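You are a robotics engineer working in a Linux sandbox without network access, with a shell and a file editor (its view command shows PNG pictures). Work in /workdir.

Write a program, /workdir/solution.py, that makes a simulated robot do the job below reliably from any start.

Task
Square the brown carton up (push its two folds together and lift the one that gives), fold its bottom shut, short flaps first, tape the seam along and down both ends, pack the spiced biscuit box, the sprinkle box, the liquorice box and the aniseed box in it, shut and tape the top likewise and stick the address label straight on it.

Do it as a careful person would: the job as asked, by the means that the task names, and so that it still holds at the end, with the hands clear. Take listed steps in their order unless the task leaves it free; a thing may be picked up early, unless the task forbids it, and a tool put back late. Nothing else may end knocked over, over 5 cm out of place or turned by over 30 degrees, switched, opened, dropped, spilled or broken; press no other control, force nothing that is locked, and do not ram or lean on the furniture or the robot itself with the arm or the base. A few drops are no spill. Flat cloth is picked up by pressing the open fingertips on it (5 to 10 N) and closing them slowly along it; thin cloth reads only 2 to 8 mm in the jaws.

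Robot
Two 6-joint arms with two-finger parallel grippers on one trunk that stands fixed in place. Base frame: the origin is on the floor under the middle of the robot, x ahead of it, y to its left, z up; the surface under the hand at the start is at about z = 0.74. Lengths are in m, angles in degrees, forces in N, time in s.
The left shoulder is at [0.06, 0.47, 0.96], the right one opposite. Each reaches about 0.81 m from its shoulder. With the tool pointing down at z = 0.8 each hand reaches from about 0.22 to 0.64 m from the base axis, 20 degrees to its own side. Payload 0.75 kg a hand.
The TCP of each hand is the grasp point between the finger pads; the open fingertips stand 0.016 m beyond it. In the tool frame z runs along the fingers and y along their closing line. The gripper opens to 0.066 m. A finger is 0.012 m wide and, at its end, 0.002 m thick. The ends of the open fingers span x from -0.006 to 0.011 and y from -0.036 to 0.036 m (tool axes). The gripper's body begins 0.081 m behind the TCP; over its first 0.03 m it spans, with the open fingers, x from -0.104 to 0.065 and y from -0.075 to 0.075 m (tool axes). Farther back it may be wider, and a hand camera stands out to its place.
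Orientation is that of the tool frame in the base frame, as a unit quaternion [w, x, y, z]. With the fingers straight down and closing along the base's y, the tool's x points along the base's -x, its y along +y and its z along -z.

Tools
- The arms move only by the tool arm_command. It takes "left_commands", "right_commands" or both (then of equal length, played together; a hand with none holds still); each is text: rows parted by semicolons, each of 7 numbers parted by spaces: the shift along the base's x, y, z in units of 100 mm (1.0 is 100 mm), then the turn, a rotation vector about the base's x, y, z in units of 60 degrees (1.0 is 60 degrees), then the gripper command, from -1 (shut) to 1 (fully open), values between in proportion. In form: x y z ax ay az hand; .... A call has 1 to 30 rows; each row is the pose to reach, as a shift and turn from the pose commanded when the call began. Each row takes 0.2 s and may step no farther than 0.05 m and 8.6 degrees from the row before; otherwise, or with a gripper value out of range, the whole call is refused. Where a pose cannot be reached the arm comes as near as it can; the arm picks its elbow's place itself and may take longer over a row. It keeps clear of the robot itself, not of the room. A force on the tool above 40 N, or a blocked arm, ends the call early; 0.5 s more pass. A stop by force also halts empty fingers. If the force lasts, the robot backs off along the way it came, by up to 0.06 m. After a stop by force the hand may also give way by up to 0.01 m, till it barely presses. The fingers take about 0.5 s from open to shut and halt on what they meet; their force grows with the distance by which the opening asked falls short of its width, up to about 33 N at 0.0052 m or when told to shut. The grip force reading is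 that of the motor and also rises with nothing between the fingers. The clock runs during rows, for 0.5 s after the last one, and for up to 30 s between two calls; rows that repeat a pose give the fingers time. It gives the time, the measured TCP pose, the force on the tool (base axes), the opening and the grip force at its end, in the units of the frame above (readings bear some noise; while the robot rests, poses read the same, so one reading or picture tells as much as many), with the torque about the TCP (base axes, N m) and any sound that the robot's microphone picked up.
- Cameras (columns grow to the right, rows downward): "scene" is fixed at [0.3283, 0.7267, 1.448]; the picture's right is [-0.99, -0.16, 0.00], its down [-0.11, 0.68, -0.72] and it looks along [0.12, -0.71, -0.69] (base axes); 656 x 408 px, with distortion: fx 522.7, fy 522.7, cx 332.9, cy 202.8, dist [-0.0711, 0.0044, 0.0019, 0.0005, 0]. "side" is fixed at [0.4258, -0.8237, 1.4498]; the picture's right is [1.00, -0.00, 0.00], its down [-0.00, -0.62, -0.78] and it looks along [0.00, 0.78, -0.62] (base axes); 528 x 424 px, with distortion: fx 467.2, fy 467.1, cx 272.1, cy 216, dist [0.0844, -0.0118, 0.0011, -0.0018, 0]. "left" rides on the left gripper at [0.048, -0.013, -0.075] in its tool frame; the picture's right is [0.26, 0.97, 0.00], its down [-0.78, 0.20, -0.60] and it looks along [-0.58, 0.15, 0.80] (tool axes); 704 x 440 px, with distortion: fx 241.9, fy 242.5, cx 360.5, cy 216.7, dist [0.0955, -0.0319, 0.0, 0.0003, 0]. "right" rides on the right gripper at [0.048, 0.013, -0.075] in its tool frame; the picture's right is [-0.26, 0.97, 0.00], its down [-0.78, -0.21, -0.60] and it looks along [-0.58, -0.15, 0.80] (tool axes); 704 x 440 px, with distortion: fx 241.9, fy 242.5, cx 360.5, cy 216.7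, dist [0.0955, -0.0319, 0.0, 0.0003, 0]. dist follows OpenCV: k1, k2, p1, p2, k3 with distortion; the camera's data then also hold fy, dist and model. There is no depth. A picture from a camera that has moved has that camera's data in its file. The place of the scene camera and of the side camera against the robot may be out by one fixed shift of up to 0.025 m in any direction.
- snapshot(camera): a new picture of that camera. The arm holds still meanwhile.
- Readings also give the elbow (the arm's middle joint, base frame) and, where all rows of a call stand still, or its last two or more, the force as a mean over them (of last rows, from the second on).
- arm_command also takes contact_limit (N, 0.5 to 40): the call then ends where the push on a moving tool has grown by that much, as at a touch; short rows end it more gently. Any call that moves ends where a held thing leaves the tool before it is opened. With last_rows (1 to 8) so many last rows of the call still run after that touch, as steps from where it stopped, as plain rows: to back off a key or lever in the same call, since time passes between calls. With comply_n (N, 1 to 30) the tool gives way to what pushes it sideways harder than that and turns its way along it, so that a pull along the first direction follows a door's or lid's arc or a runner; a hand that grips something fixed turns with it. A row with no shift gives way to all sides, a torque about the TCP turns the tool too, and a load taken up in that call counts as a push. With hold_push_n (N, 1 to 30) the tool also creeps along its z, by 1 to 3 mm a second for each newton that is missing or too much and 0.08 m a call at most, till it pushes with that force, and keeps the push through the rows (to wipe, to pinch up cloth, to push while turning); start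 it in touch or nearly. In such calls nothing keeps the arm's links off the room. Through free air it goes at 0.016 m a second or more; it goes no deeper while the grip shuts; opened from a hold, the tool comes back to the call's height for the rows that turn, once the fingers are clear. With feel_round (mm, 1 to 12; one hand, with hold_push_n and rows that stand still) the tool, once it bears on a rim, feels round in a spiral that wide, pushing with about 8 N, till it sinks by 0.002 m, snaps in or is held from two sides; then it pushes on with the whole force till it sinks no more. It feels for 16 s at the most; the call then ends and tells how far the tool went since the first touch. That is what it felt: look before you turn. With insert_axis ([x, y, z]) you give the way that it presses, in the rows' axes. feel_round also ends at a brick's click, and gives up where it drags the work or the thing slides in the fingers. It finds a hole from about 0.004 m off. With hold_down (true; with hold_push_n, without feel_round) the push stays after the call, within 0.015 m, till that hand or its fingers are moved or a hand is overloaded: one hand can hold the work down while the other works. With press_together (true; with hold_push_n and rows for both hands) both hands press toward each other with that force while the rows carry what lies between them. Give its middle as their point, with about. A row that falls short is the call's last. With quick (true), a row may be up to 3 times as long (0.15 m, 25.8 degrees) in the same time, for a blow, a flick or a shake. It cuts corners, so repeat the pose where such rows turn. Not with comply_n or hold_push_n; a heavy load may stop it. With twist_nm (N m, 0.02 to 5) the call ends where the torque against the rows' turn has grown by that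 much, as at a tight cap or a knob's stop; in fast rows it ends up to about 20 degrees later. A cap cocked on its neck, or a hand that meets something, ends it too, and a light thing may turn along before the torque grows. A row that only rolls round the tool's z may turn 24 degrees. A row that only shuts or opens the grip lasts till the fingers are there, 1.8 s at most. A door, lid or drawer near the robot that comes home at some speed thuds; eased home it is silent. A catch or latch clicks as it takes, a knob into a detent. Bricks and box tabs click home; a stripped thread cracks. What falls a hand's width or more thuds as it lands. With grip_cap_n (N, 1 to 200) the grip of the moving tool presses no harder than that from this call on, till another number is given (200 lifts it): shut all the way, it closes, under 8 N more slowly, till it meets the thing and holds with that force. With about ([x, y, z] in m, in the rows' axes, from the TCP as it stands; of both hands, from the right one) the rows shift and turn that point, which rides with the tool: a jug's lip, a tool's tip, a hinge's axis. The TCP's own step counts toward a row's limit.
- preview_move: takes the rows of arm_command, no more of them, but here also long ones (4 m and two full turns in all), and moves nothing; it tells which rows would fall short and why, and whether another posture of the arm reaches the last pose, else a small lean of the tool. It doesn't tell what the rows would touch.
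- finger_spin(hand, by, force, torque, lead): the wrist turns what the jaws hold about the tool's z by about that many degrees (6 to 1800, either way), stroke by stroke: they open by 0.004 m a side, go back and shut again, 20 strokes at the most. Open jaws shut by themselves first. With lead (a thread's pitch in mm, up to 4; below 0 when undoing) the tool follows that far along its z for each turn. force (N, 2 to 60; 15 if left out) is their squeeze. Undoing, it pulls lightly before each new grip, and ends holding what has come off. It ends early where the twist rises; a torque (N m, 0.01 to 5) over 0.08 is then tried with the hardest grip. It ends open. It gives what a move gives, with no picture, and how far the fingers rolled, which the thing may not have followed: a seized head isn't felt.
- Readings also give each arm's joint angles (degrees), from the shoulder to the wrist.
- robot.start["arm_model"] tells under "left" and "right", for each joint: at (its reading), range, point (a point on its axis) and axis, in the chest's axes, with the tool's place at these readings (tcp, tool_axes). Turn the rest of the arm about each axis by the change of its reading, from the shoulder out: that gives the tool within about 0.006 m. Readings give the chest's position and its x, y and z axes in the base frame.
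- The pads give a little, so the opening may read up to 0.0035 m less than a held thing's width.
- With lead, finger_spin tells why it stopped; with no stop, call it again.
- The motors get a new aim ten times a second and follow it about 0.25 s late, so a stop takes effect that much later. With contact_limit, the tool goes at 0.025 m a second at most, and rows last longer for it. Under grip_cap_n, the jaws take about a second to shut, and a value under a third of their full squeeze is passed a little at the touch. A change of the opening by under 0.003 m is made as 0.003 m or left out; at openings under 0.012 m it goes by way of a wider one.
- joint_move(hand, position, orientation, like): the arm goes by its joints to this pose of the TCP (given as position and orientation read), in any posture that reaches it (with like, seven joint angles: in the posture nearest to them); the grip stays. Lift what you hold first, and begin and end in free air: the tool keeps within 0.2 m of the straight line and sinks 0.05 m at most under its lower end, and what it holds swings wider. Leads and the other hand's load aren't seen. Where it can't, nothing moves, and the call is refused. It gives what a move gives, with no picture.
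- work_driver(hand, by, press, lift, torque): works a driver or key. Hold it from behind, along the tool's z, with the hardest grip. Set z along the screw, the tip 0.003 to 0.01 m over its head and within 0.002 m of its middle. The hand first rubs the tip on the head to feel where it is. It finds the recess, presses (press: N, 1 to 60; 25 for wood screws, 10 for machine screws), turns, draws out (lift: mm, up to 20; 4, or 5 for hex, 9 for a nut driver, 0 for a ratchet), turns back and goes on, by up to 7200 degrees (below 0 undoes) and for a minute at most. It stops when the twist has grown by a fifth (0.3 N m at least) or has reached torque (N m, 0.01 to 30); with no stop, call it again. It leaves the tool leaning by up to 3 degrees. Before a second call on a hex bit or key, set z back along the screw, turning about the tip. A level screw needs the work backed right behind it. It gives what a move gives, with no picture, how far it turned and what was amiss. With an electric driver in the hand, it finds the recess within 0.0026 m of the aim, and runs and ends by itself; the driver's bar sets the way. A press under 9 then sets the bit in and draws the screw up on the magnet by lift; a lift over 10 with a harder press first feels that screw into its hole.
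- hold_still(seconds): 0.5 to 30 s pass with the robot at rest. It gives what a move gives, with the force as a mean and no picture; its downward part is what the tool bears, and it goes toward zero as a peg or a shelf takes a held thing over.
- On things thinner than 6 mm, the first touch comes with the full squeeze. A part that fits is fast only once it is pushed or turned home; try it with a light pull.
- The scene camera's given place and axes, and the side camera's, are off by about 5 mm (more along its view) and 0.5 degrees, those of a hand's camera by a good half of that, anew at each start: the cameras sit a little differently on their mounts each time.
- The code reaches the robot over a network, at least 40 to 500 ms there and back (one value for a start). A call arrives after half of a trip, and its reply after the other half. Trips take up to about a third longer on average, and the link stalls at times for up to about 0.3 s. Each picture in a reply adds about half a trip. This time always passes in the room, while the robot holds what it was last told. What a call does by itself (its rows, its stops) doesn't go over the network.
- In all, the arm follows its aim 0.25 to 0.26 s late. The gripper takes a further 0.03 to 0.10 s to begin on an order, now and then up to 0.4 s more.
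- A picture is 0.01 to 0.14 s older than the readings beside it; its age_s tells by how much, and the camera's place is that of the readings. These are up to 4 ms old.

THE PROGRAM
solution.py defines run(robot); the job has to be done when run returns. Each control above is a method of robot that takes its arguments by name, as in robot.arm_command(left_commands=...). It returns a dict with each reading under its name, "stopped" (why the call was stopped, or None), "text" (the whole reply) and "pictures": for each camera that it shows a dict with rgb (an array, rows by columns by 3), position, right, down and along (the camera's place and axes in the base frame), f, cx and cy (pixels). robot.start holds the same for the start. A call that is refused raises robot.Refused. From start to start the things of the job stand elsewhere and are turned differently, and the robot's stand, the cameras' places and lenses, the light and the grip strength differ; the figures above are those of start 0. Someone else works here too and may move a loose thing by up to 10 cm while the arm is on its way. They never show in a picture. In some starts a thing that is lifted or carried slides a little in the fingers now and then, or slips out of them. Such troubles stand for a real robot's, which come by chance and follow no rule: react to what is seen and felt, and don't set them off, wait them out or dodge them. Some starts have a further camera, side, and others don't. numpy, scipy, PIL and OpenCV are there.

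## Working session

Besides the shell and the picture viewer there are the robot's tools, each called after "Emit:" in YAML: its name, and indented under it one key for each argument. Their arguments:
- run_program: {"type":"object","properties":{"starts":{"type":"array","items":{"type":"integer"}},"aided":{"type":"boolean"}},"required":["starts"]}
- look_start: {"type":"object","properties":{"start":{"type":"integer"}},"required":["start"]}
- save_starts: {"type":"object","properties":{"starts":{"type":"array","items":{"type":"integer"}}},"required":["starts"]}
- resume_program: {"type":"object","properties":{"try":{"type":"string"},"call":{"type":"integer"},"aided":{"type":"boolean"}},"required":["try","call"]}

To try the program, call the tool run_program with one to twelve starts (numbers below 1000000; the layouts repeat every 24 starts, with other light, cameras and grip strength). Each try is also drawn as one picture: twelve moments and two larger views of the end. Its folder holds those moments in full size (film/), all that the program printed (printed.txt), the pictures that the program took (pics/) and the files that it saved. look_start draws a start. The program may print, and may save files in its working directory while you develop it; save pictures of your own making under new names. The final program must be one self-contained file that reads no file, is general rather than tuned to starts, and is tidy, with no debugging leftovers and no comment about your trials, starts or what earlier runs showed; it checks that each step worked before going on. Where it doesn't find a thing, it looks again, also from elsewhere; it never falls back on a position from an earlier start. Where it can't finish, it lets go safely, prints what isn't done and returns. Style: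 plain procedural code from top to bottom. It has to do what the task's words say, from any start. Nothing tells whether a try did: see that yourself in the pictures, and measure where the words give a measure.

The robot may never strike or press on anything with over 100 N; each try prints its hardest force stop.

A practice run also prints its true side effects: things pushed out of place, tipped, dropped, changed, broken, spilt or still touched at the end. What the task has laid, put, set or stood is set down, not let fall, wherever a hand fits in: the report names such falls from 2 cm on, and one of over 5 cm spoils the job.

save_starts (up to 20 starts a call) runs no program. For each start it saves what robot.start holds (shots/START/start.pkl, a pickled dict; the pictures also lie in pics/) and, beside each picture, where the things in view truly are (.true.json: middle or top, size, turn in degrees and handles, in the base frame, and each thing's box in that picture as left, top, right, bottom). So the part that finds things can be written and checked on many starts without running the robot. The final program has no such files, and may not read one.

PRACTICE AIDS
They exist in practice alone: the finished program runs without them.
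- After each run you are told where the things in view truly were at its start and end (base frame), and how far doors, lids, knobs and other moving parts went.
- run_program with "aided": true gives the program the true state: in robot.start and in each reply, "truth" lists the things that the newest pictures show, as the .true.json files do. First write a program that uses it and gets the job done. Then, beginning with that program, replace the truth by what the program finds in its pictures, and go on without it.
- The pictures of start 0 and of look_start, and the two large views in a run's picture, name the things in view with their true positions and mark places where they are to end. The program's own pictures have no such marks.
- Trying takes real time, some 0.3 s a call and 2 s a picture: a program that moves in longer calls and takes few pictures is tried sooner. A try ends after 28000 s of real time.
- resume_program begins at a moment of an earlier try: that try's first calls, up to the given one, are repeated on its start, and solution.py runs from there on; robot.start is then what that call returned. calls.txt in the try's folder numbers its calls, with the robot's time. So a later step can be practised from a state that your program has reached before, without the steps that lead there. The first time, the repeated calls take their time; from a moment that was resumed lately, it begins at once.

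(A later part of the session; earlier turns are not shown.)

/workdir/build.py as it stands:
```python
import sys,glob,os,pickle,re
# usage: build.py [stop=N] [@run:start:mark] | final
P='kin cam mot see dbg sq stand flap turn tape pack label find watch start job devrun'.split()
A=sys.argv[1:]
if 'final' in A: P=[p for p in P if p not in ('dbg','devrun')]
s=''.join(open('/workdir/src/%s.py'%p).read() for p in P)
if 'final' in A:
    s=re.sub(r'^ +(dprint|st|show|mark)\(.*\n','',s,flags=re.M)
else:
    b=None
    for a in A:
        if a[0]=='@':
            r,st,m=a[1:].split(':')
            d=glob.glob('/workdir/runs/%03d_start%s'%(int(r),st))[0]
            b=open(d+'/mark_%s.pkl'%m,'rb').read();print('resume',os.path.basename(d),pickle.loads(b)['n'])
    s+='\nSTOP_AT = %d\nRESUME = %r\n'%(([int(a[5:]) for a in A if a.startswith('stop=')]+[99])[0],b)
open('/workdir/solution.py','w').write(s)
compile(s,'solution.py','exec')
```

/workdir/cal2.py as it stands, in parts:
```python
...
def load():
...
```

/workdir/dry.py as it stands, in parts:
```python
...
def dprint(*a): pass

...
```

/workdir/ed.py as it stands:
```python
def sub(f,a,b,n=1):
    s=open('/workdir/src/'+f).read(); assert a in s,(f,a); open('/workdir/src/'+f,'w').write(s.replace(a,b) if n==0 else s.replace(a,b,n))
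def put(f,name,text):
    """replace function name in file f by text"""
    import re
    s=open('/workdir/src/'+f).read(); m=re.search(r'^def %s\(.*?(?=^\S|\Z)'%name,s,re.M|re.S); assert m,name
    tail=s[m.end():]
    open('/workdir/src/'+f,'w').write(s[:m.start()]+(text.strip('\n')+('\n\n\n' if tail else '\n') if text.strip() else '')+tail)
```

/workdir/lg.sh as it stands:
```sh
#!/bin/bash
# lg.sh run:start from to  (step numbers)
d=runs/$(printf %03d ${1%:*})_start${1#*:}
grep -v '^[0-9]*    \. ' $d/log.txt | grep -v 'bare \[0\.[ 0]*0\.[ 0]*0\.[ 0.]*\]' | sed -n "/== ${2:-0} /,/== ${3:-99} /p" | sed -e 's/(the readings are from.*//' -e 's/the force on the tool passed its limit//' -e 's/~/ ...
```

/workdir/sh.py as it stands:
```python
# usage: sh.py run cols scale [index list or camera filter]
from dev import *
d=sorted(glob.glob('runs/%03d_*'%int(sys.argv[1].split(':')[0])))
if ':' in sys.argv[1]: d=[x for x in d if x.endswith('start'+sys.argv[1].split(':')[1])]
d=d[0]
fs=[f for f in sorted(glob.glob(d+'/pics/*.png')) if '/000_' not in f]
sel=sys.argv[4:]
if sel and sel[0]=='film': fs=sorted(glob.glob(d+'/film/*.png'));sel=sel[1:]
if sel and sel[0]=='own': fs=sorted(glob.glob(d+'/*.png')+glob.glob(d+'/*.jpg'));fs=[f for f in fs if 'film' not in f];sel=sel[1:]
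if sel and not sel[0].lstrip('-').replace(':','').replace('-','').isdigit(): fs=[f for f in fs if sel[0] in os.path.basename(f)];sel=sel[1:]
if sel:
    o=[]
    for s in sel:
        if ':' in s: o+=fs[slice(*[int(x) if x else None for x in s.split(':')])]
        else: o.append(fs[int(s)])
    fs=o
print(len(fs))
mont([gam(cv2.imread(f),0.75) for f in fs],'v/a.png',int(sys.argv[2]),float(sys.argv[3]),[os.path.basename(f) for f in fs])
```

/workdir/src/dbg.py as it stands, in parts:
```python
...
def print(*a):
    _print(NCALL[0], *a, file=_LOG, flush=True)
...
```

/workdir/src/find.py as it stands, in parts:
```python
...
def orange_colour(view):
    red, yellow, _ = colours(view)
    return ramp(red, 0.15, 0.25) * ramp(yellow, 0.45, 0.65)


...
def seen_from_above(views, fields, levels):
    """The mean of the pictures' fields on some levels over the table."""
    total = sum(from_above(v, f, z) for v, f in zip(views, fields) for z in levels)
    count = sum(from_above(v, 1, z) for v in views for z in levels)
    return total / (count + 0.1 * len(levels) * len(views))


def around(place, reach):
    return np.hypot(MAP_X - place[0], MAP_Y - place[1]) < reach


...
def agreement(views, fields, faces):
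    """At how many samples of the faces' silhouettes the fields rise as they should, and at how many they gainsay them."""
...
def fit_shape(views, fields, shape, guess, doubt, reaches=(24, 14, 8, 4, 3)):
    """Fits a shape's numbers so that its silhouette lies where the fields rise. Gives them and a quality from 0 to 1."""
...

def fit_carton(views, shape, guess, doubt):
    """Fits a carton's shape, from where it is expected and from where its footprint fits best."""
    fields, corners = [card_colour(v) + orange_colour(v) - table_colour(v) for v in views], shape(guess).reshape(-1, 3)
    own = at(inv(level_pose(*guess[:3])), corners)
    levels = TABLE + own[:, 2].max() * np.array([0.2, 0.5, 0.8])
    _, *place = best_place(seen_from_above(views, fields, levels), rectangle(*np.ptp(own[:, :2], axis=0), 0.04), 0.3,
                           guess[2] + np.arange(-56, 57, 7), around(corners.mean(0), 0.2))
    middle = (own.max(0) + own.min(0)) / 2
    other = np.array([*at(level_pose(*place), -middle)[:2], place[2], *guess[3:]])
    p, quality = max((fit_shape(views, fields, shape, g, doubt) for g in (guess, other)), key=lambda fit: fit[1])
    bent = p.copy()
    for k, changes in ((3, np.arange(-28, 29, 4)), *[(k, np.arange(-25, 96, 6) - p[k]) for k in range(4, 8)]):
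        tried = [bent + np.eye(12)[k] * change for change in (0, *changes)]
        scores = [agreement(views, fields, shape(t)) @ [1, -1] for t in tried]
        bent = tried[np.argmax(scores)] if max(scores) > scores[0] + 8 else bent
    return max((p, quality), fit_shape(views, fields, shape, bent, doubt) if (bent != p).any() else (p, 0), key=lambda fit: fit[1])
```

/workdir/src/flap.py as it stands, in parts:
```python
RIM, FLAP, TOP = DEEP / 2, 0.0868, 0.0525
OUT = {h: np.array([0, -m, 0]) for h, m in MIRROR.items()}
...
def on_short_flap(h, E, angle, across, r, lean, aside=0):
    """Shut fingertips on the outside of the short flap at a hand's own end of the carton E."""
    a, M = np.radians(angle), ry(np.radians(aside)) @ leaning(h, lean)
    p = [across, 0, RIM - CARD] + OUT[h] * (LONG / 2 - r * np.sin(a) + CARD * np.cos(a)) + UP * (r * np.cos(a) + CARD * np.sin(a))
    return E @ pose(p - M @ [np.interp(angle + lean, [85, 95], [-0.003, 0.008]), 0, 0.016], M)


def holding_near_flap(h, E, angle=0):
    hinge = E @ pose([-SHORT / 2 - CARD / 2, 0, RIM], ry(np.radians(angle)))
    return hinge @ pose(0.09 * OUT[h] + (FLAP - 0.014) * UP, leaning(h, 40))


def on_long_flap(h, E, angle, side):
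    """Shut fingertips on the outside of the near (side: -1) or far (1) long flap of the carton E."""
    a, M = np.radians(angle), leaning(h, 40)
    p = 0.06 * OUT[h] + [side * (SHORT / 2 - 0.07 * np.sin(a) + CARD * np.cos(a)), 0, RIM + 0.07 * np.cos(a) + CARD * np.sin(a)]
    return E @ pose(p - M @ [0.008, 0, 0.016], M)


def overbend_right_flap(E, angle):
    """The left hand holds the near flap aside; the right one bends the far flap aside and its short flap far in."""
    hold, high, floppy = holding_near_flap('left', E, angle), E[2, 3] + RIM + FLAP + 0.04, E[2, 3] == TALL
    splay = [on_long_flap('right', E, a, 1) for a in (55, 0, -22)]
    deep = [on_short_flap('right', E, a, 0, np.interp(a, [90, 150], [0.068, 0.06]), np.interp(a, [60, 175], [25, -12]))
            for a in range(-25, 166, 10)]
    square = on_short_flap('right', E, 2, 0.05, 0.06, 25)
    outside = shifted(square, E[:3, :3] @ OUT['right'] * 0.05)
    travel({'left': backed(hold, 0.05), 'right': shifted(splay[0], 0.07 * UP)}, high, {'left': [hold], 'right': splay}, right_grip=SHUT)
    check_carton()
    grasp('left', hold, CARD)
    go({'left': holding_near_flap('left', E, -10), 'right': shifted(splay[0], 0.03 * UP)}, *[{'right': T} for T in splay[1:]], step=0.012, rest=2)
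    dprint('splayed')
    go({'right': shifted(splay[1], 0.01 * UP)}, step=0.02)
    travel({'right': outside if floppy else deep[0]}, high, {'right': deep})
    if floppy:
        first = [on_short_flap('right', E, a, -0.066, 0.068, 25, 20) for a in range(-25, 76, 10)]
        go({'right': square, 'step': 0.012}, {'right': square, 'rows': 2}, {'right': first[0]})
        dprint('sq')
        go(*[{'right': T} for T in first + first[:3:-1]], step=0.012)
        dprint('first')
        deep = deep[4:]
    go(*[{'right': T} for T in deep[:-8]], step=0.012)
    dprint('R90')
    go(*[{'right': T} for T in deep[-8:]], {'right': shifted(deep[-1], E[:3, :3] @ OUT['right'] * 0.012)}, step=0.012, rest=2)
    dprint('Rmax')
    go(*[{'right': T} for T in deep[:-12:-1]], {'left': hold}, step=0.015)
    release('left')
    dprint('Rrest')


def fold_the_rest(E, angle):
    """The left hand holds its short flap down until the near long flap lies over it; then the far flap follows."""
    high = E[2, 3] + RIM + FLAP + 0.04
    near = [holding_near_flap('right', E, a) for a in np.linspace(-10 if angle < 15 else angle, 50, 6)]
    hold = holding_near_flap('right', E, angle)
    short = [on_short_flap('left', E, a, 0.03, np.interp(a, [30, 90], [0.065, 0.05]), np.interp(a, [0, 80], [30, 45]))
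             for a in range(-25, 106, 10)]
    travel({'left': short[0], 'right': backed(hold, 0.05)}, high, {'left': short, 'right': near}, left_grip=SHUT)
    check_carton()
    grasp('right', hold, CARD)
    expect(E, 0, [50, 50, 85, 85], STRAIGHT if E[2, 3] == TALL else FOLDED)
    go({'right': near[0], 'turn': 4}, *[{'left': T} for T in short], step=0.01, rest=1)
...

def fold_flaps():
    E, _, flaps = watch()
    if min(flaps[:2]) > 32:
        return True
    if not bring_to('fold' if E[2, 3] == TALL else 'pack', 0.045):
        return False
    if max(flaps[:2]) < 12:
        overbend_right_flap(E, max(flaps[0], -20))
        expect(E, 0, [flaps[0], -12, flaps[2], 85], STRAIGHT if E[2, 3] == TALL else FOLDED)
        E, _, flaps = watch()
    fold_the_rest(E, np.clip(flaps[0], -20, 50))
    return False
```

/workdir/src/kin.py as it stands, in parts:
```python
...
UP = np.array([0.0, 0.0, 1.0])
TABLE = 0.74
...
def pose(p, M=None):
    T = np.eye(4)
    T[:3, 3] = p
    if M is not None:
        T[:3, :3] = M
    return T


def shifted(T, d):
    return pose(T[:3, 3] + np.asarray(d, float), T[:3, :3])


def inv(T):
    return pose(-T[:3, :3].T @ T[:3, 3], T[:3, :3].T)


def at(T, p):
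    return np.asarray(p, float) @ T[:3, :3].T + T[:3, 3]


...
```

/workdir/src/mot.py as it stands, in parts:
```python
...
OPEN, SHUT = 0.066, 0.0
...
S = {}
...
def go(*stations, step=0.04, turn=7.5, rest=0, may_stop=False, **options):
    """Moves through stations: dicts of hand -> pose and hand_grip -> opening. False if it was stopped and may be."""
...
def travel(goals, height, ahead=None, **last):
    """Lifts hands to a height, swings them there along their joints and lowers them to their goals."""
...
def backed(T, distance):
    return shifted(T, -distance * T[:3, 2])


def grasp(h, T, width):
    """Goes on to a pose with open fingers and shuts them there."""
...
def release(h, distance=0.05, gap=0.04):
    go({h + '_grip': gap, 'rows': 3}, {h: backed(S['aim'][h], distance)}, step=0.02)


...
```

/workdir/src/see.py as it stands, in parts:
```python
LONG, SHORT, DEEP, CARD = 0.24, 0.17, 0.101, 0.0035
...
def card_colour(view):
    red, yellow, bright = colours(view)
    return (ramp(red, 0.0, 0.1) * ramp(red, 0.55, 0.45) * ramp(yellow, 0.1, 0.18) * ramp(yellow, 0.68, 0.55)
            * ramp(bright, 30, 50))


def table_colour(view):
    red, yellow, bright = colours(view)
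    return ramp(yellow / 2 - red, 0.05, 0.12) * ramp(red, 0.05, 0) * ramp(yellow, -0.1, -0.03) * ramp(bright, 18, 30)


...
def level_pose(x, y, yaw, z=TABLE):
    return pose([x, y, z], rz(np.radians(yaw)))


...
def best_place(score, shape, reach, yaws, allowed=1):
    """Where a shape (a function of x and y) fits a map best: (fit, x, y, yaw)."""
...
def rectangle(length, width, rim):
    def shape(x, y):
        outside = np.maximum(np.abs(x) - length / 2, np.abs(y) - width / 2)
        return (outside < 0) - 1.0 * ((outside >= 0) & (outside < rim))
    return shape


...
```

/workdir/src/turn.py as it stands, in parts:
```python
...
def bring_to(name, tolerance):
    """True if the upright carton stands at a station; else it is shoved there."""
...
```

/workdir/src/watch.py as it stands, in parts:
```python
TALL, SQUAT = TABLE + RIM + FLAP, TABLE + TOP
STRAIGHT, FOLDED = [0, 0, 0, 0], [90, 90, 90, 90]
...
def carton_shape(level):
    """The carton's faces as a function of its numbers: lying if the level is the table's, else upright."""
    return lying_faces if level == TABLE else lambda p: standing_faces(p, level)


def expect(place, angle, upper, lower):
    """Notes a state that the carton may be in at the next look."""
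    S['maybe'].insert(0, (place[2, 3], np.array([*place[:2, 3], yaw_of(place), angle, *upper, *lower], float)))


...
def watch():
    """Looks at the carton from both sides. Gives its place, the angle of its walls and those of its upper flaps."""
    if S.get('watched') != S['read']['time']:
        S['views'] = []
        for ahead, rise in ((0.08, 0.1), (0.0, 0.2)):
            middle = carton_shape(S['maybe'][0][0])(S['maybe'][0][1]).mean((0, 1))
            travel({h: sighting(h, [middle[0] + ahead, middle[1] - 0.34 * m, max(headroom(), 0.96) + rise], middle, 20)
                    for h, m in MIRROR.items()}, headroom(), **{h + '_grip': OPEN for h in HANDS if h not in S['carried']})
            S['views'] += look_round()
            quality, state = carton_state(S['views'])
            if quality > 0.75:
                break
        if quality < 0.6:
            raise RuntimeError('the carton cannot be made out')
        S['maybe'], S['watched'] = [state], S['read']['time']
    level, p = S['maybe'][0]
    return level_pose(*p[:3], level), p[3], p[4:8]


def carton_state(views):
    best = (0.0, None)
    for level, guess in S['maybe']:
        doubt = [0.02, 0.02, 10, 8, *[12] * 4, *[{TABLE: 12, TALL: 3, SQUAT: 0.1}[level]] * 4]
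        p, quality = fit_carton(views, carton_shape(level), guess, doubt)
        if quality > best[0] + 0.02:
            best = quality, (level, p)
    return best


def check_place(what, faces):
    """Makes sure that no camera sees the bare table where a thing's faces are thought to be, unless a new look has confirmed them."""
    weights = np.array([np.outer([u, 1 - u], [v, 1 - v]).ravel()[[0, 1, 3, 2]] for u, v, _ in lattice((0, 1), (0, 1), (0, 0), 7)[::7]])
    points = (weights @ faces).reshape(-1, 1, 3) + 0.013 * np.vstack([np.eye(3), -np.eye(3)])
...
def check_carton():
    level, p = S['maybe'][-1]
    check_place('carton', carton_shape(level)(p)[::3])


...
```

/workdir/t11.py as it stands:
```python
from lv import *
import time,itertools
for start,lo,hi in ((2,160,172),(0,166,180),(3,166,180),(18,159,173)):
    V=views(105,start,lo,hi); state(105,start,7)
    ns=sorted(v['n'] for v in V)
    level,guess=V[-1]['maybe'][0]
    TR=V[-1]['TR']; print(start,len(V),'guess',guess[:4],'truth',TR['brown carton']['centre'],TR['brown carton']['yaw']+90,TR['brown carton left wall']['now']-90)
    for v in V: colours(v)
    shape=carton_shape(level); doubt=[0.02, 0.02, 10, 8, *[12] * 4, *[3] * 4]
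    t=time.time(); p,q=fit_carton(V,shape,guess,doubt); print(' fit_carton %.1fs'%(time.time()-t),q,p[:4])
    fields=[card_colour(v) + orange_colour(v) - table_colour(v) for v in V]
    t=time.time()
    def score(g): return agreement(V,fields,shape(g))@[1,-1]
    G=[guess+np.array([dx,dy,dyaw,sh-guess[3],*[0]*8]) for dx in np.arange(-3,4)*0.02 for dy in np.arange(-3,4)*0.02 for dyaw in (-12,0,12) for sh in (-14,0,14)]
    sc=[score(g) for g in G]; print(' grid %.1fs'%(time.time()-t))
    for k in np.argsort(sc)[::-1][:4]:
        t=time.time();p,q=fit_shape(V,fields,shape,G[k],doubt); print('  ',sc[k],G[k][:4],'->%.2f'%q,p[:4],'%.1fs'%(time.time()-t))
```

```bash
cd /workdir; ./lg.sh 109:0 7 | cut -c1-150 | head -40
```

```text
148 == 7 fold the bottom shut t=237
153 watch q0.89 tall [346 -95] y18 a-11 [-1 -1 -3 -12] ERR -2 -0 y1.1 | C[260 -103 876] y-73 t90 w79 L0 R-0 F-0 B-1 F[6 -4 3][5 -1 1]
161 grasp 2.3 | C[258 -104 876] y-72 t90 w79 L0 R-0 F-1 B-1 F[-2 5 0][-2 -1 0]
162 splayed | C[269 -98 877] y-69 t90 w78 L0 R-0 F-10 B-16 F[3 0 1][-11 -4 -1]
165 sq | C[263 -100 877] y-72 t85 w84 L0 R0 F-5 B-4 F[0 0 2][6 2 0]
166 first | C[254 -103 876] y-74 t84 w92 L0 R2 F-3 B-4 F[-1 1 1][2 1 -1]
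167 R90 | C[255 -103 876] y-73 t85 w126 L0 R5 F-4 B-4 F[0 1 1][-4 -5 1]
168 STOP stopped in row 9 (right hand): at 48 N 
179 watch q0.47 tall [328 -61] y3 a-20 [-11 -1 -12 20] ERR 19 43 y-20.5 | C[224 -76 876] y-66 t90 w101 L0 R4 F0 B-4 F[-3 2 -2][-5 1 -3]
184 watch q0.86 tall [296 -30] y24 a10 [-1 -1 0 5] ERR -2 -2 y0.0 | C[224 -76 876] y-66 t90 w101 L0 R4 F0 B-4 F[0 0 -4][-1 0 -4]
191 caged | C[230 -66 876] y-62 t89 w88 L0 R4 F0 B0 F[0 6 2][0 -10 2]
192 shoved | C[260 -104 876] y-71 t90 w79 L0 R4 F0 B-1 F[-5 6 0][3 4 -1]
198 watch q0.89 tall [345 -93] y20 a-11 [0 -1 -3 -12] ERR -2 -0 y1.1 | C[260 -104 876] y-71 t90 w79 L0 R4 F0 B-1 F[5 -4 1][-6 1 -3]
206 grasp 2.3 | C[258 -106 876] y-70 t90 w79 L0 R4 F-0 B-1 F[-2 6 1][1 0 1]
207 splayed | C[278 -100 882] y-64 t89 w74 L0 R4 F-10 B-14 F[4 4 -1][-13 -4 -2]
210 sq | C[259 -106 880] y-70 t86 w83 L0 R4 F-5 B-4 F[0 2 -1][4 3 1]
211 first | C[251 -106 878] y-71 t85 w89 L0 R4 F-4 B-4 F[-1 2 -1][1 1 -1]
212 R90 | C[252 -106 878] y-70 t86 w125 L0 R8 F-5 B-4 F[-1 2 -1][-2 -6 0]
213 STOP stopped in row 8 (right hand): at 49 N 
224 watch q0.85 tall [295 -40] y23 a11 [-1 0 -3 13] ERR -1 -2 y0.9 | C[223 -87 876] y-67 t90 w101 L0 R5 F-0 B-4 F[-5 3 -4][-3 0 -2]
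232 caged | C[230 -77 876] y-62 t89 w89 L0 R5 F-0 B1 F[0 8 2][0 -11 2]
233 shoved | C[262 -111 876] y-69 t90 w80 L0 R5 F-0 B-1 F[-6 6 0][2 4 -1]
239 watch q0.90 tall [346 -95] y22 a-10 [-1 0 -5 -8] ERR -3 -0 y1.4 | C[262 -111 876] y-69 t90 w80 L0 R5 F-0 B-1 F[6 -4 2][-6 1 -4]
248 grasp 2.3 | C[260 -112 876] y-68 t90 w80 L0 R5 F-1 B-1 F[-2 5 -1][-2 -2 0]
249 splayed | C[266 -105 877] y-64 t90 w78 L0 R5 F-10 B-19 F[1 4 0][-13 -5 1]
252 sq | C[258 -108 877] y-68 t86 w82 L0 R5 F-5 B-6 F[0 3 0][5 3 0]
253 first | C[248 -112 877] y-69 t85 w90 L0 R5 F-4 B-6 F[-1 3 0][0 0 -3]
254 R90 | C[251 -111 877] y-68 t86 w123 L0 R8 F-4 B-6 F[-1 3 0][-4 -4 0]
255 STOP stopped in row 8 (right hand): at 50 N 
266 watch q0.81 tall [298 -46] y28 a12 [-2 -1 -10 -9] ERR -2 -2 y0.5 | C[232 -99 876] y-62 t90 w102 L0 R6 F-1 B-6 F[-4 3 -4][-5 0 -2]
273 caged | C[239 -93 877] y-57 t89 w90 L0 R6 F-1 B0 F[-1 7 2][1 -10 0]
274 shoved | C[261 -113 876] y-68 t90 w80 L0 R6 F-1 B-3 F[-4 4 0][4 3 -1]
280 watch q0.89 tall [346 -97] y22 a-11 [-2 0 -8 -10] ERR -2 0 y0.8 | C[261 -113 876] y-68 t90 w80 L0 R6 F-1 B-3 F[6 -4 2][-6 1 -3]
287 grasp 2.3 | C[259 -114 877] y-67 t90 w80 L0 R6 F-1 B-3 F[-3 5 2][-3 -1 -1]
288 splayed | C[270 -108 877] y-64 t90 w78 L0 R6 F-9 B-17 F[2 4 1][-12 -6 0]
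291 sq | C[264 -111 877] y-67 t86 w81 L0 R6 F-4 B-6 F[-1 5 0][6 2 1]
292 first | C[253 -116 876] y-69 t86 w90 L0 R6 F-5 B-6 F[-2 4 -1][-1 0 -2]
293 R90 | C[255 -115 876] y-68 t87 w124 L0 R10 F-5 B-6 F[-2 5 0][-3 -4 -1]
294 STOP stopped in row 8 (right hand): at 48 N 
294 NOT DONE fold the bottom shut
```

```bash
cd /workdir; python3 - <<'EOF'
from ed import *
put('flap.py','overbend_right_flap','''def overbend_right_flap(E, angle):
    """While the left hand holds the near flap, the right one bends its short flap so far in that it stays down."""
    hold, high = holding_near_flap('left', E, angle), E[2, 3] + RIM + FLAP + 0.04
    deep = [on_short_flap('right', E, a, 0, np.interp(a, [90, 150], [0.068, 0.06]), np.interp(a, [60, 175], [25, -12]))
            for a in range(-25, 166, 10)]
    if E[2, 3] == TALL:
        # The open tube folds flat under a push anywhere but beside the held wall.
        first = [on_short_flap('right', E, a, -0.075, 0.068, 25, 20) for a in (*range(-25, 66, 10), 45, 25, 10)]
    else:
        # Long flaps that lean inward would catch the short ones.
        first = [on_long_flap('right', E, a, 1) for a in (55, 0, -22, 0)]
        first[0] = shifted(first[0], 0.06 * UP)
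    travel({'left': backed(hold, 0.05), 'right': first[0]}, high, {'left': [hold], 'right': first + deep}, right_grip=SHUT)
    check_carton()
    grasp('left', hold, CARD)
    if E[2, 3] == TALL:
        go(*[{'right': T} for T in first[:-3]], step=0.012)
        dprint('first')
        go(*[{'right': T} for T in first[-3:] + deep[4:-8]], step=0.012)
    else:
        go({'left': holding_near_flap('left', E, -10), 'right': shifted(first[0], -0.03 * UP)}, *[{'right': T} for T in first[1:]], step=0.012)
        dprint('splayed')
        travel({'right': deep[0]}, high, {'right': deep})
        go(*[{'right': T} for T in deep[:-8]], step=0.012)
    dprint('R90')
    go(*[{'right': T} for T in deep[-8:]], {'right': shifted(deep[-1], E[:3, :3] @ OUT['right'] * 0.012)}, step=0.012, rest=2, contact_limit=28)
    dprint('Rmax')
    go(*[{'right': T} for T in deep[:-12:-1]], {'left': hold}, step=0.015)
    release('left')
    dprint('Rrest')
''')
sub('flap.py',"0.09 * OUT[h] + (FLAP","0.08 * OUT[h] + (FLAP")
sub('flap.py',"    near = [holding_near_flap('right', E, a) for a in np.linspace(-10 if angle < 15 else angle, 50, 6)]",
"    aside = angle if angle > 15 else -3 if E[2, 3] == TALL else -10\n    near = [holding_near_flap('right', E, a) for a in np.linspace(aside, 50, 6)]")
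put('flap.py','fold_flaps','''def fold_flaps():
    E, _, flaps = watch()
    if min(flaps[:2]) > 32:
        return True
    if not bring_to('fold' if E[2, 3] == TALL else 'pack', 0.045):
        return False
    E, shear, flaps = watch()
    if max(flaps[:2]) < 12:
        E = E @ pose([0, -SHORT / 2 * np.sin(np.radians(shear)), 0])
        overbend_right_flap(E, max(flaps[0], -20))
        expect(E, 0, [flaps[0], flaps[1], flaps[2], 85], STRAIGHT if E[2, 3] == TALL else FOLDED)
        E, _, flaps = watch()
    fold_the_rest(E, np.clip(flaps[0], -20, 50))
    return False
''')
sub('flap.py',"""    E, _, flaps = watch()
    if min(flaps[:2]) > 32:""","""    E, shear, flaps = watch()
    if min(flaps[:2]) > 32:""")
sub('flap.py',"""        return False
    E, shear, flaps = watch()
""","""        return False
""")
put('find.py','fit_carton','''def fit_carton(views, shape, guess, doubt):
    """Fits a carton's shape from where it is expected, from where its footprint fits and, if need be, from all round."""
    fields, corners = [card_colour(v) + orange_colour(v) - table_colour(v) for v in views], shape(guess).reshape(-1, 3)

    def score(p):
        return agreement(views, fields, shape(p)) @ [1, -1]

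    def best_fit(guesses):
        return max((fit_shape(views, fields, shape, g, doubt) for g in guesses), key=lambda fit: fit[1])

    own = at(inv(level_pose(*guess[:3])), corners)
    levels = TABLE + own[:, 2].max() * np.array([0.2, 0.5, 0.8])
    _, *place = best_place(seen_from_above(views, fields, levels), rectangle(*np.ptp(own[:, :2], axis=0), 0.04), 0.3,
                           guess[2] + np.arange(-56, 57, 7), around(corners.mean(0), 0.2))
    middle = (own.max(0) + own.min(0)) / 2
    fits = [best_fit([guess, np.array([*at(level_pose(*place), -middle)[:2], place[2], *guess[3:]])])]
    if fits[0][1] < 0.7:
        steps = itertools.product(*[np.arange(-4, 5) * 0.025] * 2, (-15, 0, 15), (-20, 0, 20))
        fits.append(best_fit(sorted((guess + np.pad(step, (0, 8)) for step in steps), key=score)[-3:]))
    bent = p = max(fits, key=lambda fit: fit[1])[0]
    for k, changes in ((3, np.arange(-28, 29, 4)), *[(k, np.arange(-25, 96, 6) - p[k]) for k in range(4, 8)]):
        tried = [bent + np.eye(12)[k] * change for change in (0, *changes)]
        scores = [score(t) for t in tried]
        bent = tried[np.argmax(scores)] if max(scores) > scores[0] + 8 else bent
    if (bent != p).any():
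        fits.append(best_fit([bent]))
    return max(fits, key=lambda fit: fit[1])
''')
EOF
python3 t11.py | grep -v '^   '; python3 build.py stop=9 @105:0:7; sed -n '/^def fold_flaps/,$p' src/flap.py
```

```text
2 8 guess [ 0.344 -0.101 18.377 -7.968] truth [0.221, -0.087, 0.876] 22.0 11.700000000000003
 fit_carton 6.3s 0.8679611650485437 [ 0.295 -0.043 22.883 11.522]
 grid 2.0s
0 8 guess [  0.346  -0.094  17.67  -10.403] truth [0.222, -0.076, 0.876] 23.0 11.400000000000006
 fit_carton 7.1s 0.8297132927888793 [ 0.294 -0.03  23.138 11.638]
 grid 1.9s
3 8 guess [ 0.341 -0.103 20.297 -8.794] truth [0.23, -0.095, 0.876] 27.0 10.400000000000006
 fit_carton 6.7s 0.913557779799818 [ 0.298 -0.046 27.465 10.082]
 grid 1.9s
18 8 guess [ 0.367 -0.089 16.131 -9.077] truth [0.227, -0.046, 0.871] 12.0 5.0
 fit_carton 6.0s 0.9112068965517242 [ 0.316 -0.014 12.034  5.825]
 grid 1.8s
resume 105_start0 148
def fold_flaps():
    E, shear, flaps = watch()
    if min(flaps[:2]) > 32:
        return True
    if not bring_to('fold' if E[2, 3] == TALL else 'pack', 0.045):
        return False
    if max(flaps[:2]) < 12:
        E = E @ pose([0, -SHORT / 2 * np.sin(np.radians(shear)), 0])
        overbend_right_flap(E, max(flaps[0], -20))
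        expect(E, 0, [flaps[0], flaps[1], flaps[2], 85], STRAIGHT if E[2, 3] == TALL else FOLDED)
        E, _, flaps = watch()
    fold_the_rest(E, np.clip(flaps[0], -20, 50))
    return False
```

```bash
cd /workdir; python3 - <<'EOF'
from ed import *
sub('find.py',"def fit_carton(views, shape, guess, doubt):","def fit_carton(views, shape, guess, doubt, all_round):")
sub('find.py',"from where its footprint fits and, if need be, from all round.","from where its footprint fits and, if asked, from all round.")
sub('find.py',"    if fits[0][1] < 0.7:\n","    if all_round:\n")
put('watch.py','carton_state','''def carton_state(views):
    """The best fit of the states that the carton may be in, after its quality."""
    best = (0.0, None)
    for all_round in (False, True):
        for level, guess in S['maybe']:
            doubt = [0.02, 0.02, 10, 8, *[12] * 4, *[{TABLE: 12, TALL: 3, SQUAT: 0.1}[level]] * 4]
            p, quality = fit_carton(views, carton_shape(level), guess, doubt, all_round)
            if quality > best[0] + 0.02:
                best = quality, (level, p)
        if best[0] > 0.75:
            break
    return best
''')
EOF
grep -n 'fit_carton' src/*.py dry.py | cut -c1-120; python3 build.py stop=9 @105:0:7
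```

```text
src/find.py:203:def fit_carton(views, shape, guess, doubt, all_round):
src/watch.py:52:            p, quality = fit_carton(views, carton_shape(level), guess, doubt, all_round)
resume 105_start0 148
```

Emit:
resume_program:
  try: "105_start0"
  call: 148
  aided: true

```text
start 0: the program ran to its end; ended at 399 s after 112 calls; force stops 0; side effects: none; picture: runs/110_start0/film.png
truly, at the start (base frame, m): brown carton middle [0.339, -0.108, 0.742], turned -88.0 degrees; spiced biscuit box middle [0.395, 0.128, 0.76], turned 179.0 degrees; brown carton inside top [0.294, -0.109, 0.828], turned -88.0 degrees; sprinkle box middle [0.26, 0.277, 0.76], turned -170.0 degrees; liquorice box middle [0.46, 0.296, 0.755], turned -80.0 degrees; aniseed box middle [0.536, 0.037, 0.756], turned 128.0 degrees; address label middle [0.635, -0.374, 0.815], turned -123.0 degrees; brown carton back wall middle [0.343, -0.278, 0.752], turned to 178.0 degrees (shut 90.0, open 0.0); brown carton back top flap middle [0.437, -0.276, 0.752], turned to 0.0 degrees (shut 90.0, open 0.0); brown carton front top flap middle [0.432, -0.106, 0.742], turned to 0.0 degrees (shut 90.0, open 0.0); brown carton left wall middle [0.338, -0.073, 0.749], turned to 2.0 degrees (shut 90.0, open 0.0); brown carton right wall middle [0.344, -0.313, 0.745], turned to 2.0 degrees (shut 90.0, open 0.0); brown carton left top flap middle [0.428, -0.071, 0.749], turned to 0.0 degrees (shut 90.0, open 0.0); brown carton right top flap middle [0.434, -0.311, 0.745], turned to -0.0 degrees (shut 90.0, open 0.0); brown carton back bottom flap middle [0.249, -0.28, 0.752], turned to 0.0 degrees (shut 90.0, open 0.0); brown carton front bottom flap middle [0.245,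 -0.111, 0.742], turned to 0.0 degrees (shut 90.0, open 0.0)
truly, at the end (base frame, m): brown carton middle [0.328, -0.16, 0.876], turned -42.0 degrees; spiced biscuit box middle [0.414, 0.398, 0.76], turned 19.0 degrees; sprinkle box middle [0.26, 0.277, 0.76], turned -170.0 degrees; liquorice box middle [0.46, 0.296, 0.755], turned -80.0 degrees; aniseed box middle [0.559, 0.328, 0.756], turned 104.0 degrees; address label middle [0.635, -0.374, 0.815], turned -123.0 degrees; blue tape gun middle [0.357, -0.54, 0.769], turned -20.0 degrees; label feeder middle [0.657, -0.388, 0.777], turned -123.0 degrees; brown carton front top flap middle [0.328, -0.16, 0.783], turned to 0.4 degrees (shut 90.0, open 0.0); brown carton right top flap middle [0.478, -0.178, 0.787], turned to 0.0 degrees (shut 90.0, open 0.0); brown carton right wall middle [0.478, -0.178, 0.876], turned to 88.6 degrees (shut 90.0, open 0.0); brown carton right bottom flap middle [0.446, -0.148, 0.924], turned to 88.4 degrees (shut 90.0, open 0.0); brown carton front bottom flap middle [0.348, -0.138, 0.958], turned to 44.0 degrees (shut 90.0, open 0.0)
truly, parts that move: brown carton back wall turns from 90 (shut) to 0 (open) degrees: 178 at the start, 88.5 to 178 on the way, 91.4 at the end; brown carton back top flap turns from 90 (shut) to 0 (open) degrees: 0 at the start, -0.7 to 1.4 on the way, -0.3 at the end; brown carton front top flap turns from 90 (shut) to 0 (open) degrees: 0 at the start, -0.2 to 1.5 on the way, 0.4 at the end; brown carton left wall turns from 90 (shut) to 0 (open) degrees: 2 at the start, 2 to 91.5 on the way, 88.6 at the end; brown carton right wall turns from 90 (shut) to 0 (open) degrees: 2 at the start, 2 to 91.5 on the way, 88.6 at the end; brown carton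 left top flap turns from 90 (shut) to 0 (open) degrees: 0 at the start, 0 to 0 on the way, -0 at the end; brown carton right top flap turns from 90 (shut) to 0 (open) degrees: -0 at the start, -0 to -0 on the way, 0 at the end; brown carton back bottom flap turns from 90 (shut) to 0 (open) degrees: 0 at the start, -3.7 to 86 on the way, 49.9 at the end
NOT DONE tape the bottom
crash
```

```bash
cd /workdir; ./lg.sh 110:0 7 | cut -c1-150 | head -40
```

```text
148 == 7 fold the bottom shut t=237
153 watch q0.90 tall [346 -95] y18 a-11 [-1 -1 -2 -12] ERR -2 -0 y1.1 | C[260 -103 876] y-73 t90 w79 L0 R-0 F-0 B-1 F[6 -4 3][5 -1 1]
162 grasp 2.3 | C[256 -105 876] y-73 t90 w79 L0 R-0 F-0 B-1 F[-1 3 -1][0 0 2]
163 first | C[256 -105 876] y-72 t90 w86 L0 R64 F-1 B-4 F[-1 5 1][-2 -7 0]
164 R90 | C[258 -105 876] y-71 t90 w92 L0 R82 F-1 B-4 F[0 3 0][-5 -7 3]
165 Rmax | C[250 -108 876] y-76 t90 w86 L0 R144 F-1 B-4 F[0 2 0][1 9 4]
167 Rrest | C[255 -106 876] y-73 t90 w88 L0 R88 F-1 B-4 F[2 -6 2][4 4 0]
172 watch q0.89 tall [338 -84] y17 a-2 [-2 -4 -4 85] ERR -3 0 y0.8 | C[255 -106 876] y-73 t90 w88 L0 R88 F-1 B-4 F[-5 2 -4][-1 1 -3]
181 grasp 2.3 | C[254 -106 877] y-73 t90 w88 L0 R88 F-1 B-4 F[0 0 1][1 0 0]
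182 L | C[261 -107 877] y-75 t90 w89 L89 R80 F-3 B-4 F[1 -2 5][4 2 0]
183 L | C[261 -107 877] y-75 t90 w89 L99 R80 F-3 B-4 F[0 0 5][4 2 0]
184 near | C[257 -106 876] y-70 t90 w88 L100 R85 F46 B-2 F[2 1 6][-6 -2 0]
187 far | C[256 -110 877] y-69 t90 w89 L89 R90 F48 B83 F[3 -1 7][-4 -2 0]
191 both | C[255 -111 876] y-67 t90 w88 L90 R90 F90 B86 F[2 0 6][-1 0 6]
192 rest | C[254 -113 876] y-66 t90 w89 L88 R88 F44 B50 F[-3 2 -3][5 3 0]
197 watch q0.88 tall [334 -81] y24 a-2 [46 53 83 83] ERR -2 0 y0.4 | C[254 -113 876] y-66 t90 w89 L88 R88 F44 B50 F[1 -2 -2][-6 0 -2]
197 == 8 tape the bottom t=325
203 caged | C[257 -111 876] y-66 t90 w88 L88 R88 F44 B50 F[-5 6 0][-4 -5 1]
204 shoved | C[328 -160 876] y-42 t90 w88 L88 R88 F44 B50 F[4 -2 -1][-5 -4 0]
210 watch q0.90 tall [388 -98] y48 a-2 [43 50 80 78] ERR -1 1 y0.5 | C[328 -160 876] y-42 t90 w89 L88 R88 F44 B50 F[-6 2 -2][-6 0 -3]
215 search tape gun 0.98 | C[328 -160 876] y-42 t90 w89 L88 R88 F44 B50 F[-4 2 -2][4 -1 2]
216 TEXT right hand out of reach, approached as far as the arm can: row 26 (row 26: the arm would meet the robot's body; short by 0.016 m and 3.0 degr
220 gun 0.86 6 | C[328 -160 876] y-42 t90 w89 L88 R88 F44 B50 F[-3 1 -1][1 1 2]
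221 TEXT right hand out of reach, approached as far as the arm can: row 3 (row 3: the arm would meet the robot's body; short by 0.013 m and 0.0 degree
221 Trouble: a move was cut short: out of reach
225 TEXT right hand out of reach, approached as far as the arm can: row 1 (row 1: the arm would meet the robot's body; short by 0.01 m and 0.0 degrees
226 TEXT right hand out of reach, approached as far as the arm can: row 1 (row 1: the arm would meet the robot's body; short by 0.033 m and 6.0 degree
226 Trouble: a move was cut short: out of reach
229 TEXT right hand out of reach, approached as far as the arm can: row 1 (row 1: the arm would meet the robot's body; short by 0.004 m and 1.0 degree
230 TEXT right hand out of reach, approached as far as the arm can: row 1 (row 1: the arm would meet the robot's body; short by 0.014 m and 0.0 degree
231 TEXT right hand out of reach, approached as far as the arm can: row 1 (row 1: the arm would meet the robot's body; short by 0.034 m and 7.0 degree
231 Trouble: a move was cut short: out of reach
234 TEXT right hand out of reach, approached as far as the arm can: row 1 (row 1: the arm would meet the robot's body; short by 0.004 m and 1.0 degree
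235 TEXT right hand out of reach, approached as far as the arm can: row 1 (row 1: the arm would meet the robot's body; short by 0.015 m and 0.0 degree
236 TEXT right hand out of reach, approached as far as the arm can: row 1 (row 1: the arm would meet the robot's body; short by 0.035 m and 7.0 degree
236 Trouble: a move was cut short: out of reach
239 TEXT right hand out of reach, approached as far as the arm can: row 1 (row 1: the arm would meet the robot's body; short by 0.006 m and 1.0 degree
240 TEXT right hand out of reach, approached as far as the arm can: row 1 (row 1: the arm would meet the robot's body; short by 0.015 m and 1.0 degree
241 TEXT right hand out of reach, approached as far as the arm can: row 1 (row 1: the arm would meet the robot's body; short by 0.035 m and 7.0 degree
241 Trouble: a move was cut short: out of reach
```

```bash
cd /workdir; cat src/tape.py; W=330 ./lg.sh 110:0 8 | sed -n '6,9p'; tail -8 runs/110_start0/log.txt | cut -c1-200
```

```text
ROLLER, ROLLER_RADIUS = np.array([0.143, -0.049, 0.0]), 0.012
ON_HANDLE = pose([-0.04, -0.016, -0.006], frame([0.616, 0, -0.788], x=[1, 0, 0]))
DROOPED, HANDLE = pose(ON_HANDLE[:3, 3], frame([0.77, 0, -0.64], x=[1, 0, 0])), 0.022
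GUN_ALOFT = level_pose(0.48, -0.42, 0, 1.04) @ ON_HANDLE
PAST_END, LEG, STEEP, LOW = END + ROLLER_RADIUS, 0.075, 100, 25


def gun_at(E, across, along, height, angle):
    """The right hand, with the gun's roller at this place over the top of the carton E and its handle raised by an angle."""
    a = np.radians(angle)
    M = frame([-1, 0, 0], x=[0, -np.cos(a), -np.sin(a)])
    return E @ pose([across, along, TOP + height] - M @ ROLLER, M) @ S['held']


def roller(E, T):
    return at(inv(E) @ T @ inv(S['held']), ROLLER) - TOP * UP


def roll(E, along, height, angle, step=0.006):
    """Shifts the roller's aim and steers it on to the seam. Gives where it has got to and the torque on the hand."""
    aim = roller(E, S['aim']['right']) + [-0.6 * roller(E, tool('right'))[0], along, height]
    go({'right': gun_at(E, *aim, angle)}, step=step, turn=4, rest=1)
    st(aim)
    return (*roller(E, tool('right'))[1:], np.array(S['read']['right_ft_torque']) @ E[:3, 0])


def bear_on(E, way, angle, torque):
    """Moves the roller's aim in steps until the torque on the hand has passed a value."""
    for _ in range(10):
        along, height, now = roll(E, *way, angle)
        if now / torque > 1:
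            return along, height
    raise RuntimeError('the tape gun does not bear on the carton')


def on_both_flaps(E, height):
    M = leaning('left', 40)
    return E @ pose([0, 0.05, TOP + height] - M @ [0.008, 0, 0.016], M)


def on_top(E, height):
    """The left hand's shut fingertips on the far half of the carton's top, out of the gun's way."""
    M = rz(np.radians(-65)) @ leaning('left', 50)
    return E @ pose([0.06, 0.02, TOP + height] - M @ [0.008, 0, 0.016], M)


def hold_flaps(E):
    settle({'left': on_both_flaps(E, 0.07)})
    go({'left': on_both_flaps(E, 0.025)}, step=0.012, rest=1)
    go({'left_grip': 0.04, 'rows': 2})
    press_down('left', on_both_flaps(E, -0.01), 15)


def lay_tape(E):
    """Rolls the tape up the right end, along the seam and down the left end, and cuts it."""
    start = np.array([-PAST_END - 0.012, -LEG - 0.004])
    go({'right': gun_at(E, 0, *start, STEEP)}, step=0.012, rest=1)
    for _ in range(2):
        y, z, free = roll(E, *(start - roller(E, tool('right'))[1:]), STEEP)
    roll(E, 0.02, 0, STEEP)
    y, z = bear_on(E, (0.005, 0), STEEP, free - 0.62)
    y, z, torque = roll(E, 0, -0.006 - z, STEEP)
    for _ in range(8):
        if torque < free - 0.2 or z < 0.012:
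            y, z, torque = roll(E, -0.001, 0.007, STEEP)
    roll(E, 0.008, 0, STEEP)
    roll(E, 0, -0.008, STEEP)
    y, top = bear_on(E, (0.002, -0.004), STEEP, free + 0.33)
    y, z, _ = roll(E, -0.04 - y, 0, STEEP)
    aside = shifted(on_top(E, 0.05), E[:3, :3] @ [0.03, 0.03, 0])
    go({'left': tool('left')}, {'left': on_both_flaps(E, 0.05)}, step=0.015)
    travel({'left': aside}, aside[2, 3], {'left': [on_top(E, 0)]}, left_grip=SHUT)
    y, z, _ = roll(E, 0.02 - y, 0, STEEP)
    y, z, _ = roll(E, 0.08 - y, 0, STEEP)
    roll(E, 0, 0.004, 60)
    roll(E, 0, 0.004, LOW)
    y, top = bear_on(E, (0.002, -0.004), LOW, free - 0.35)
    go({'left': on_top(E, 0.02)}, {'left': on_top(E, 0), 'step': 0.008}, rest=1)
    press_down('left', on_top(E, -0.01), 20)
    y, z, _ = roll(E, END - 0.015 - y, 0, LOW)
    top = before = z
    for _ in range(14):
        if z > top - 0.014:
            before, (y, z, _) = z, roll(E, 0.004, min(z - before, 0), LOW)
    roll(E, -0.01, 0, LOW)
    y, z = bear_on(E, (-0.005, 0), LOW, free + 0.65)
    y, z, _ = roll(E, 0, (-LEG - z) / 2, LOW)
    roll(E, 0, -LEG - z, LOW)
    roll(E, 0.004, 0.022, LOW + 5)
    for angle in (38, 45, 52):
        roll(E, 0, 0.001, angle)
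    roll(E, 0.04, 0.005, angle)
    go({'right': within_reach('right', gun_at(E, 0, PAST_END + 0.05, 0.05, angle))}, step=0.02)
    go({'left': tool('left')}, {'left': aside}, step=0.015)


def gun_points():
    """Points on the outside of the gun's roll and head."""
    rim = [HUB + 0.056 * rz(a)[:, 0] + z * UP for a in np.linspace(0, 2 * np.pi, 24) for z in (-0.029, 0, 0.029)]
    return np.vstack([rim, lattice((0.09, 0.155), (-0.06, -0.02), (-0.029, 0.029))])


def on_handle(G):
    """The right hand on the handle of the lying gun, turned a little if that keeps the wrist off its ends."""
    def ease(H):
        return max([leeway('right', q, [shifted(H, 0.045 * UP)]) for q in postures('right', H)], default=-9)

    holds = [pose(at(G, ON_HANDLE[:3, 3]), rz(np.radians(turn)) @ (G @ ON_HANDLE)[:3, :3]) for turn in (0, 4, -4, 8, -8, 12, -12)]
    return max(holds, key=lambda H: min(ease(H), 7))


def take_gun():
    """Finds the gun, looks at it again from close by, takes it by its handle and lifts it."""
    S['tape gun'] = search('tape gun', find_gun, S['tape gun'][:3, 3])[0]
    H = on_handle(S['tape gun'])
    travel({'right': shifted(H, 0.045 * UP)}, 0.87, {'right': [H]}, right_grip=OPEN)
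    G, quality = find_gun(look_round())
    dprint('gun %.2f %.0f' % (quality, 1000 * apart(G, S['tape gun'])))
    if apart(G, S['tape gun']) > 0.03:
        raise RuntimeError('the tape gun is not where it was')
    H = G @ inv(S['tape gun']) @ H
    grasp('right', H, HANDLE)
    S.setdefault('home', H)
    S['carried']['right'] = lambda: holds('right', HANDLE), return_gun
    go({'right': shifted(H, 0.045 * UP)}, step=0.01, rest=2)
    travel({'right': GUN_ALOFT}, 0.87)
    check_grip('right', HANDLE)


def return_gun():
    H = S['home']
    if apart(S['aim']['right'], H) > 0.1:
        travel({'right': GUN_ALOFT}, max(headroom() + 0.14, 1.1))
    travel({'right': shifted(H, 0.045 * UP)}, 0.87, {'right': [H]})
    go({'right': H}, step=0.007, rest=2)
    check_grip('right', HANDLE)
    go({'right_grip': 0.05, 'rows': 3}, {'right': shifted(H, 0.045 * UP)}, step=0.012)
    S['tape gun'] = S.pop('home') @ inv(ON_HANDLE)
    del S['carried']['right']
    travel({'right': GUN_ALOFT}, 0.87)


def tape_cover(E):
    """Looks at both ends of the carton. Gives the share of the seam under tape and how far the tape runs down each end."""
    middle = at(E, [0, 0, TOP - 0.02])
    travel({h: sighting(h, at(E, [0.17 if h == 'left' else -0.1, -0.3 * m, TOP + 0.17]), middle, 20) for h, m in MIRROR.items()}, headroom())
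    views, along, down = [look(h) for h in HANDS], np.linspace(-0.11, 0.11, 23), np.arange(0.005, 0.046, 0.005)

    def taped(view, line):
        yellow = sample(colours(view)[1], project(view, at(E, np.array(line)[:, None] + np.outer([-0.012, 0.012, -0.055, 0.055], [1, 0, 0]))))
        return yellow[:, :2].min(1) - np.median(yellow[:, 2:]) > 0.15

    seam = np.max([taped(v, [(0, y, TOP) for y in along]) for v in views], 0).mean()
    return seam, [0.005 * taped(v, [(0, -MIRROR[v['camera']] * END, TOP - z) for z in down]).sum() for v in views]


def tape_seam(where):
    E, _, flaps = watch()
    if min(flaps[:2]) > 70:
        seam, legs = tape_cover(E)
        dprint('cover %.2f %s' % (seam, mm(legs)))
        if seam > 0.9 and min(legs) > 0.022:
            return True
    if not bring_to(where, 0.02):
        return False
    take_gun()
    travel({'left': on_both_flaps(E, 0.07), 'right': gun_at(E, 0, -PAST_END - 0.03, 0.02, 95)}, 1.04, left_grip=OPEN)
    held, quality = gun_in_hand(look('right'))
    dprint('held %.2f' % quality)
    S['held'] = held if quality > 0.6 else DROOPED
    check_carton()
    check_grip('right', HANDLE)
    hold_flaps(E)
    expect(E, 0, FOLDED, STRAIGHT if E[2, 3] == TALL else FOLDED)
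    lay_tape(E)
    travel({'left': shifted(REST['left'], [0.1, 0.05, 0])}, headroom())
    check_grip('right', HANDLE)
    return_gun()
    return False
216 TEXT right hand out of reach, approached as far as the arm can: row 26 (row 26: the arm would meet the robot's body; short by 0.016 m and 3.0 degrees) (array([-10., -0., 163., -152., 26., -11.]), array([-9., 3., 163., -157., 24., -9.]))
220 gun 0.86 6 | C[328 -160 876] y-42 t90 w89 L88 R88 F44 B50 F[-3 1 -1][1 1 2]
221 TEXT right hand out of reach, approached as far as the arm can: row 3 (row 3: the arm would meet the robot's body; short by 0.013 m and 0.0 degrees) (array([-10., -0., 163., -152., 26., -11.]), array([-7., 20., 162., -163., 41., 1.]))
221 Trouble: a move was cut short: out of reach
                     ~~~~~~~^^^^^^
  File "solution.py", line 224, in reached
    return shifted(fk(h, q), S['offset'][h][6:] / 1000)
                   ~~^^^^^^
  File "solution.py", line 98, in fk
    a = np.radians(q)
TypeError: loop of ufunc does not support argument 0 of type NoneType which has no callable radians method
```

```bash
cd /workdir; python3 sh.py 110:0 2 0.8 film -2 -1; sed -n '1,16p;90,133p' src/kin.py; cat > t12.py <<'EOF'
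import glob,json
for s in range(24):
    for f in sorted(glob.glob('shots/%d/**/*.true.json'%s,recursive=True)):
        T=json.load(open(f)); T=T if isinstance(T,list) else T.get('things',T)
        g=[t for t in T if t['name']=='blue tape gun']
        if g: print(s,g[0]['centre'][:2],g[0]['yaw'],g[0]['handles'][0][:2],end=' | '); break
EOF
python3 t12.py
```

```text
2
import itertools

import numpy as np
import cv2
from scipy.ndimage import gaussian_filter1d
from scipy.optimize import least_squares
from scipy.spatial.transform import Rotation as Rot

UP = np.array([0.0, 0.0, 1.0])
TABLE = 0.74
SHOULDER = {'left': np.array([0.06, 0.47, 0.96]), 'right': np.array([0.06, -0.47, 0.96])}
MIRROR = {'left': -1.0, 'right': 1.0}
JOINT_LO = np.array([-175.0, -104.0, 2.0, -175.0, -105.0, -175.0])
JOINT_HI = np.array([175.0, 70.0, 178.0, 175.0, 126.0, 175.0])



TOOL_IN_FLANGE = np.array([[0, 0, 1.0], [0, 1, 0], [-1, 0, 0]])
UPPER_ARM = np.array([0.05955, 0, 0.3])
FOREARM, HAND = 0.3, 0.2


def fk(h, q, chain=False):
    m = MIRROR[h]
    a = np.radians(q)
    R2 = rz(m * a[0]) @ ry(a[1])
    elbow = SHOULDER[h] + R2 @ UPPER_ARM
    R3 = R2 @ ry(a[2] - np.pi / 2)
    wrist = elbow + R3[:, 0] * FOREARM
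    R6 = R3 @ rx(m * a[3]) @ ry(a[4]) @ rx(m * a[5])
    T = pose(wrist + R6[:, 0] * HAND, R6 @ TOOL_IN_FLANGE)
    return (T, elbow, wrist) if chain else T


def ik(h, T):
    """Joint solutions (elbow up, facing forward), the usual wrist posture first."""
    m = MIRROR[h]
    w = T[:3, 3] - T[:3, 2] * HAND - SHOULDER[h]
    d, r, l1 = np.linalg.norm(w), np.hypot(w[0], w[1]), np.linalg.norm(UPPER_ARM)
    if not 0.1 < d < l1 + FOREARM - 0.002:
        return []
    yaw = np.arctan2(w[1], w[0])
    rise = np.arctan2(w[2], r) + np.arccos((l1 * l1 + d * d - FOREARM ** 2) / (2 * l1 * d))
    q2 = np.arctan2(UPPER_ARM[2], UPPER_ARM[0]) - rise
    pitch = -np.arctan2(w[2] - l1 * np.sin(rise), r - l1 * np.cos(rise))
    W = (rz(yaw) @ ry(pitch)).T @ T[:3, :3] @ TOOL_IN_FLANGE.T
    out = []
    for s in (1, -1):
        q5 = s * np.arccos(np.clip(W[0, 0], -1, 1))
        q4 = np.arctan2(s * W[1, 0], -s * W[2, 0])
        q6 = np.arctan2(s * W[0, 1], s * W[0, 2])
        q = np.degrees([m * yaw, q2, pitch - q2 + np.pi / 2, m * q4, q5, m * q6])
        if np.all(q > JOINT_LO) and np.all(q < JOINT_HI):
            out.append(q)
    return out


def small_pose(x):
    """A pose from a shift in mm and a rotation vector in degrees."""
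    return pose(np.asarray(x[:3]) / 1000, cv2.Rodrigues(np.radians(x[3:6]))[0])
1 [0.412, -0.384] 1.0 [0.319, -0.402] | 4 [0.366, -0.365] -1.0 [0.273, -0.381] | 7 [0.541, -0.518] -12.0 [0.446, -0.515] | 8 [0.358, -0.486] -3.0 [0.263, -0.498] | 9 [0.409, -0.343] -10.0 [0.314, -0.344] | 10 [0.409, -0.343] -10.0 [0.314, -0.344] | 11 [0.444, -0.3] -10.0 [0.349, -0.301] | 12 [0.35, -0.4] -14.0 [0.255, -0.394] | 14 [0.407, -0.356] -11.0 [0.312, -0.354] | 15 [0.396, -0.373] -10.0 [0.301, -0.375] | 22 [0.409, -0.343] -10.0 [0.314, -0.344] | 23 [0.359, -0.493] -10.0 [0.264, -0.494] | 
```

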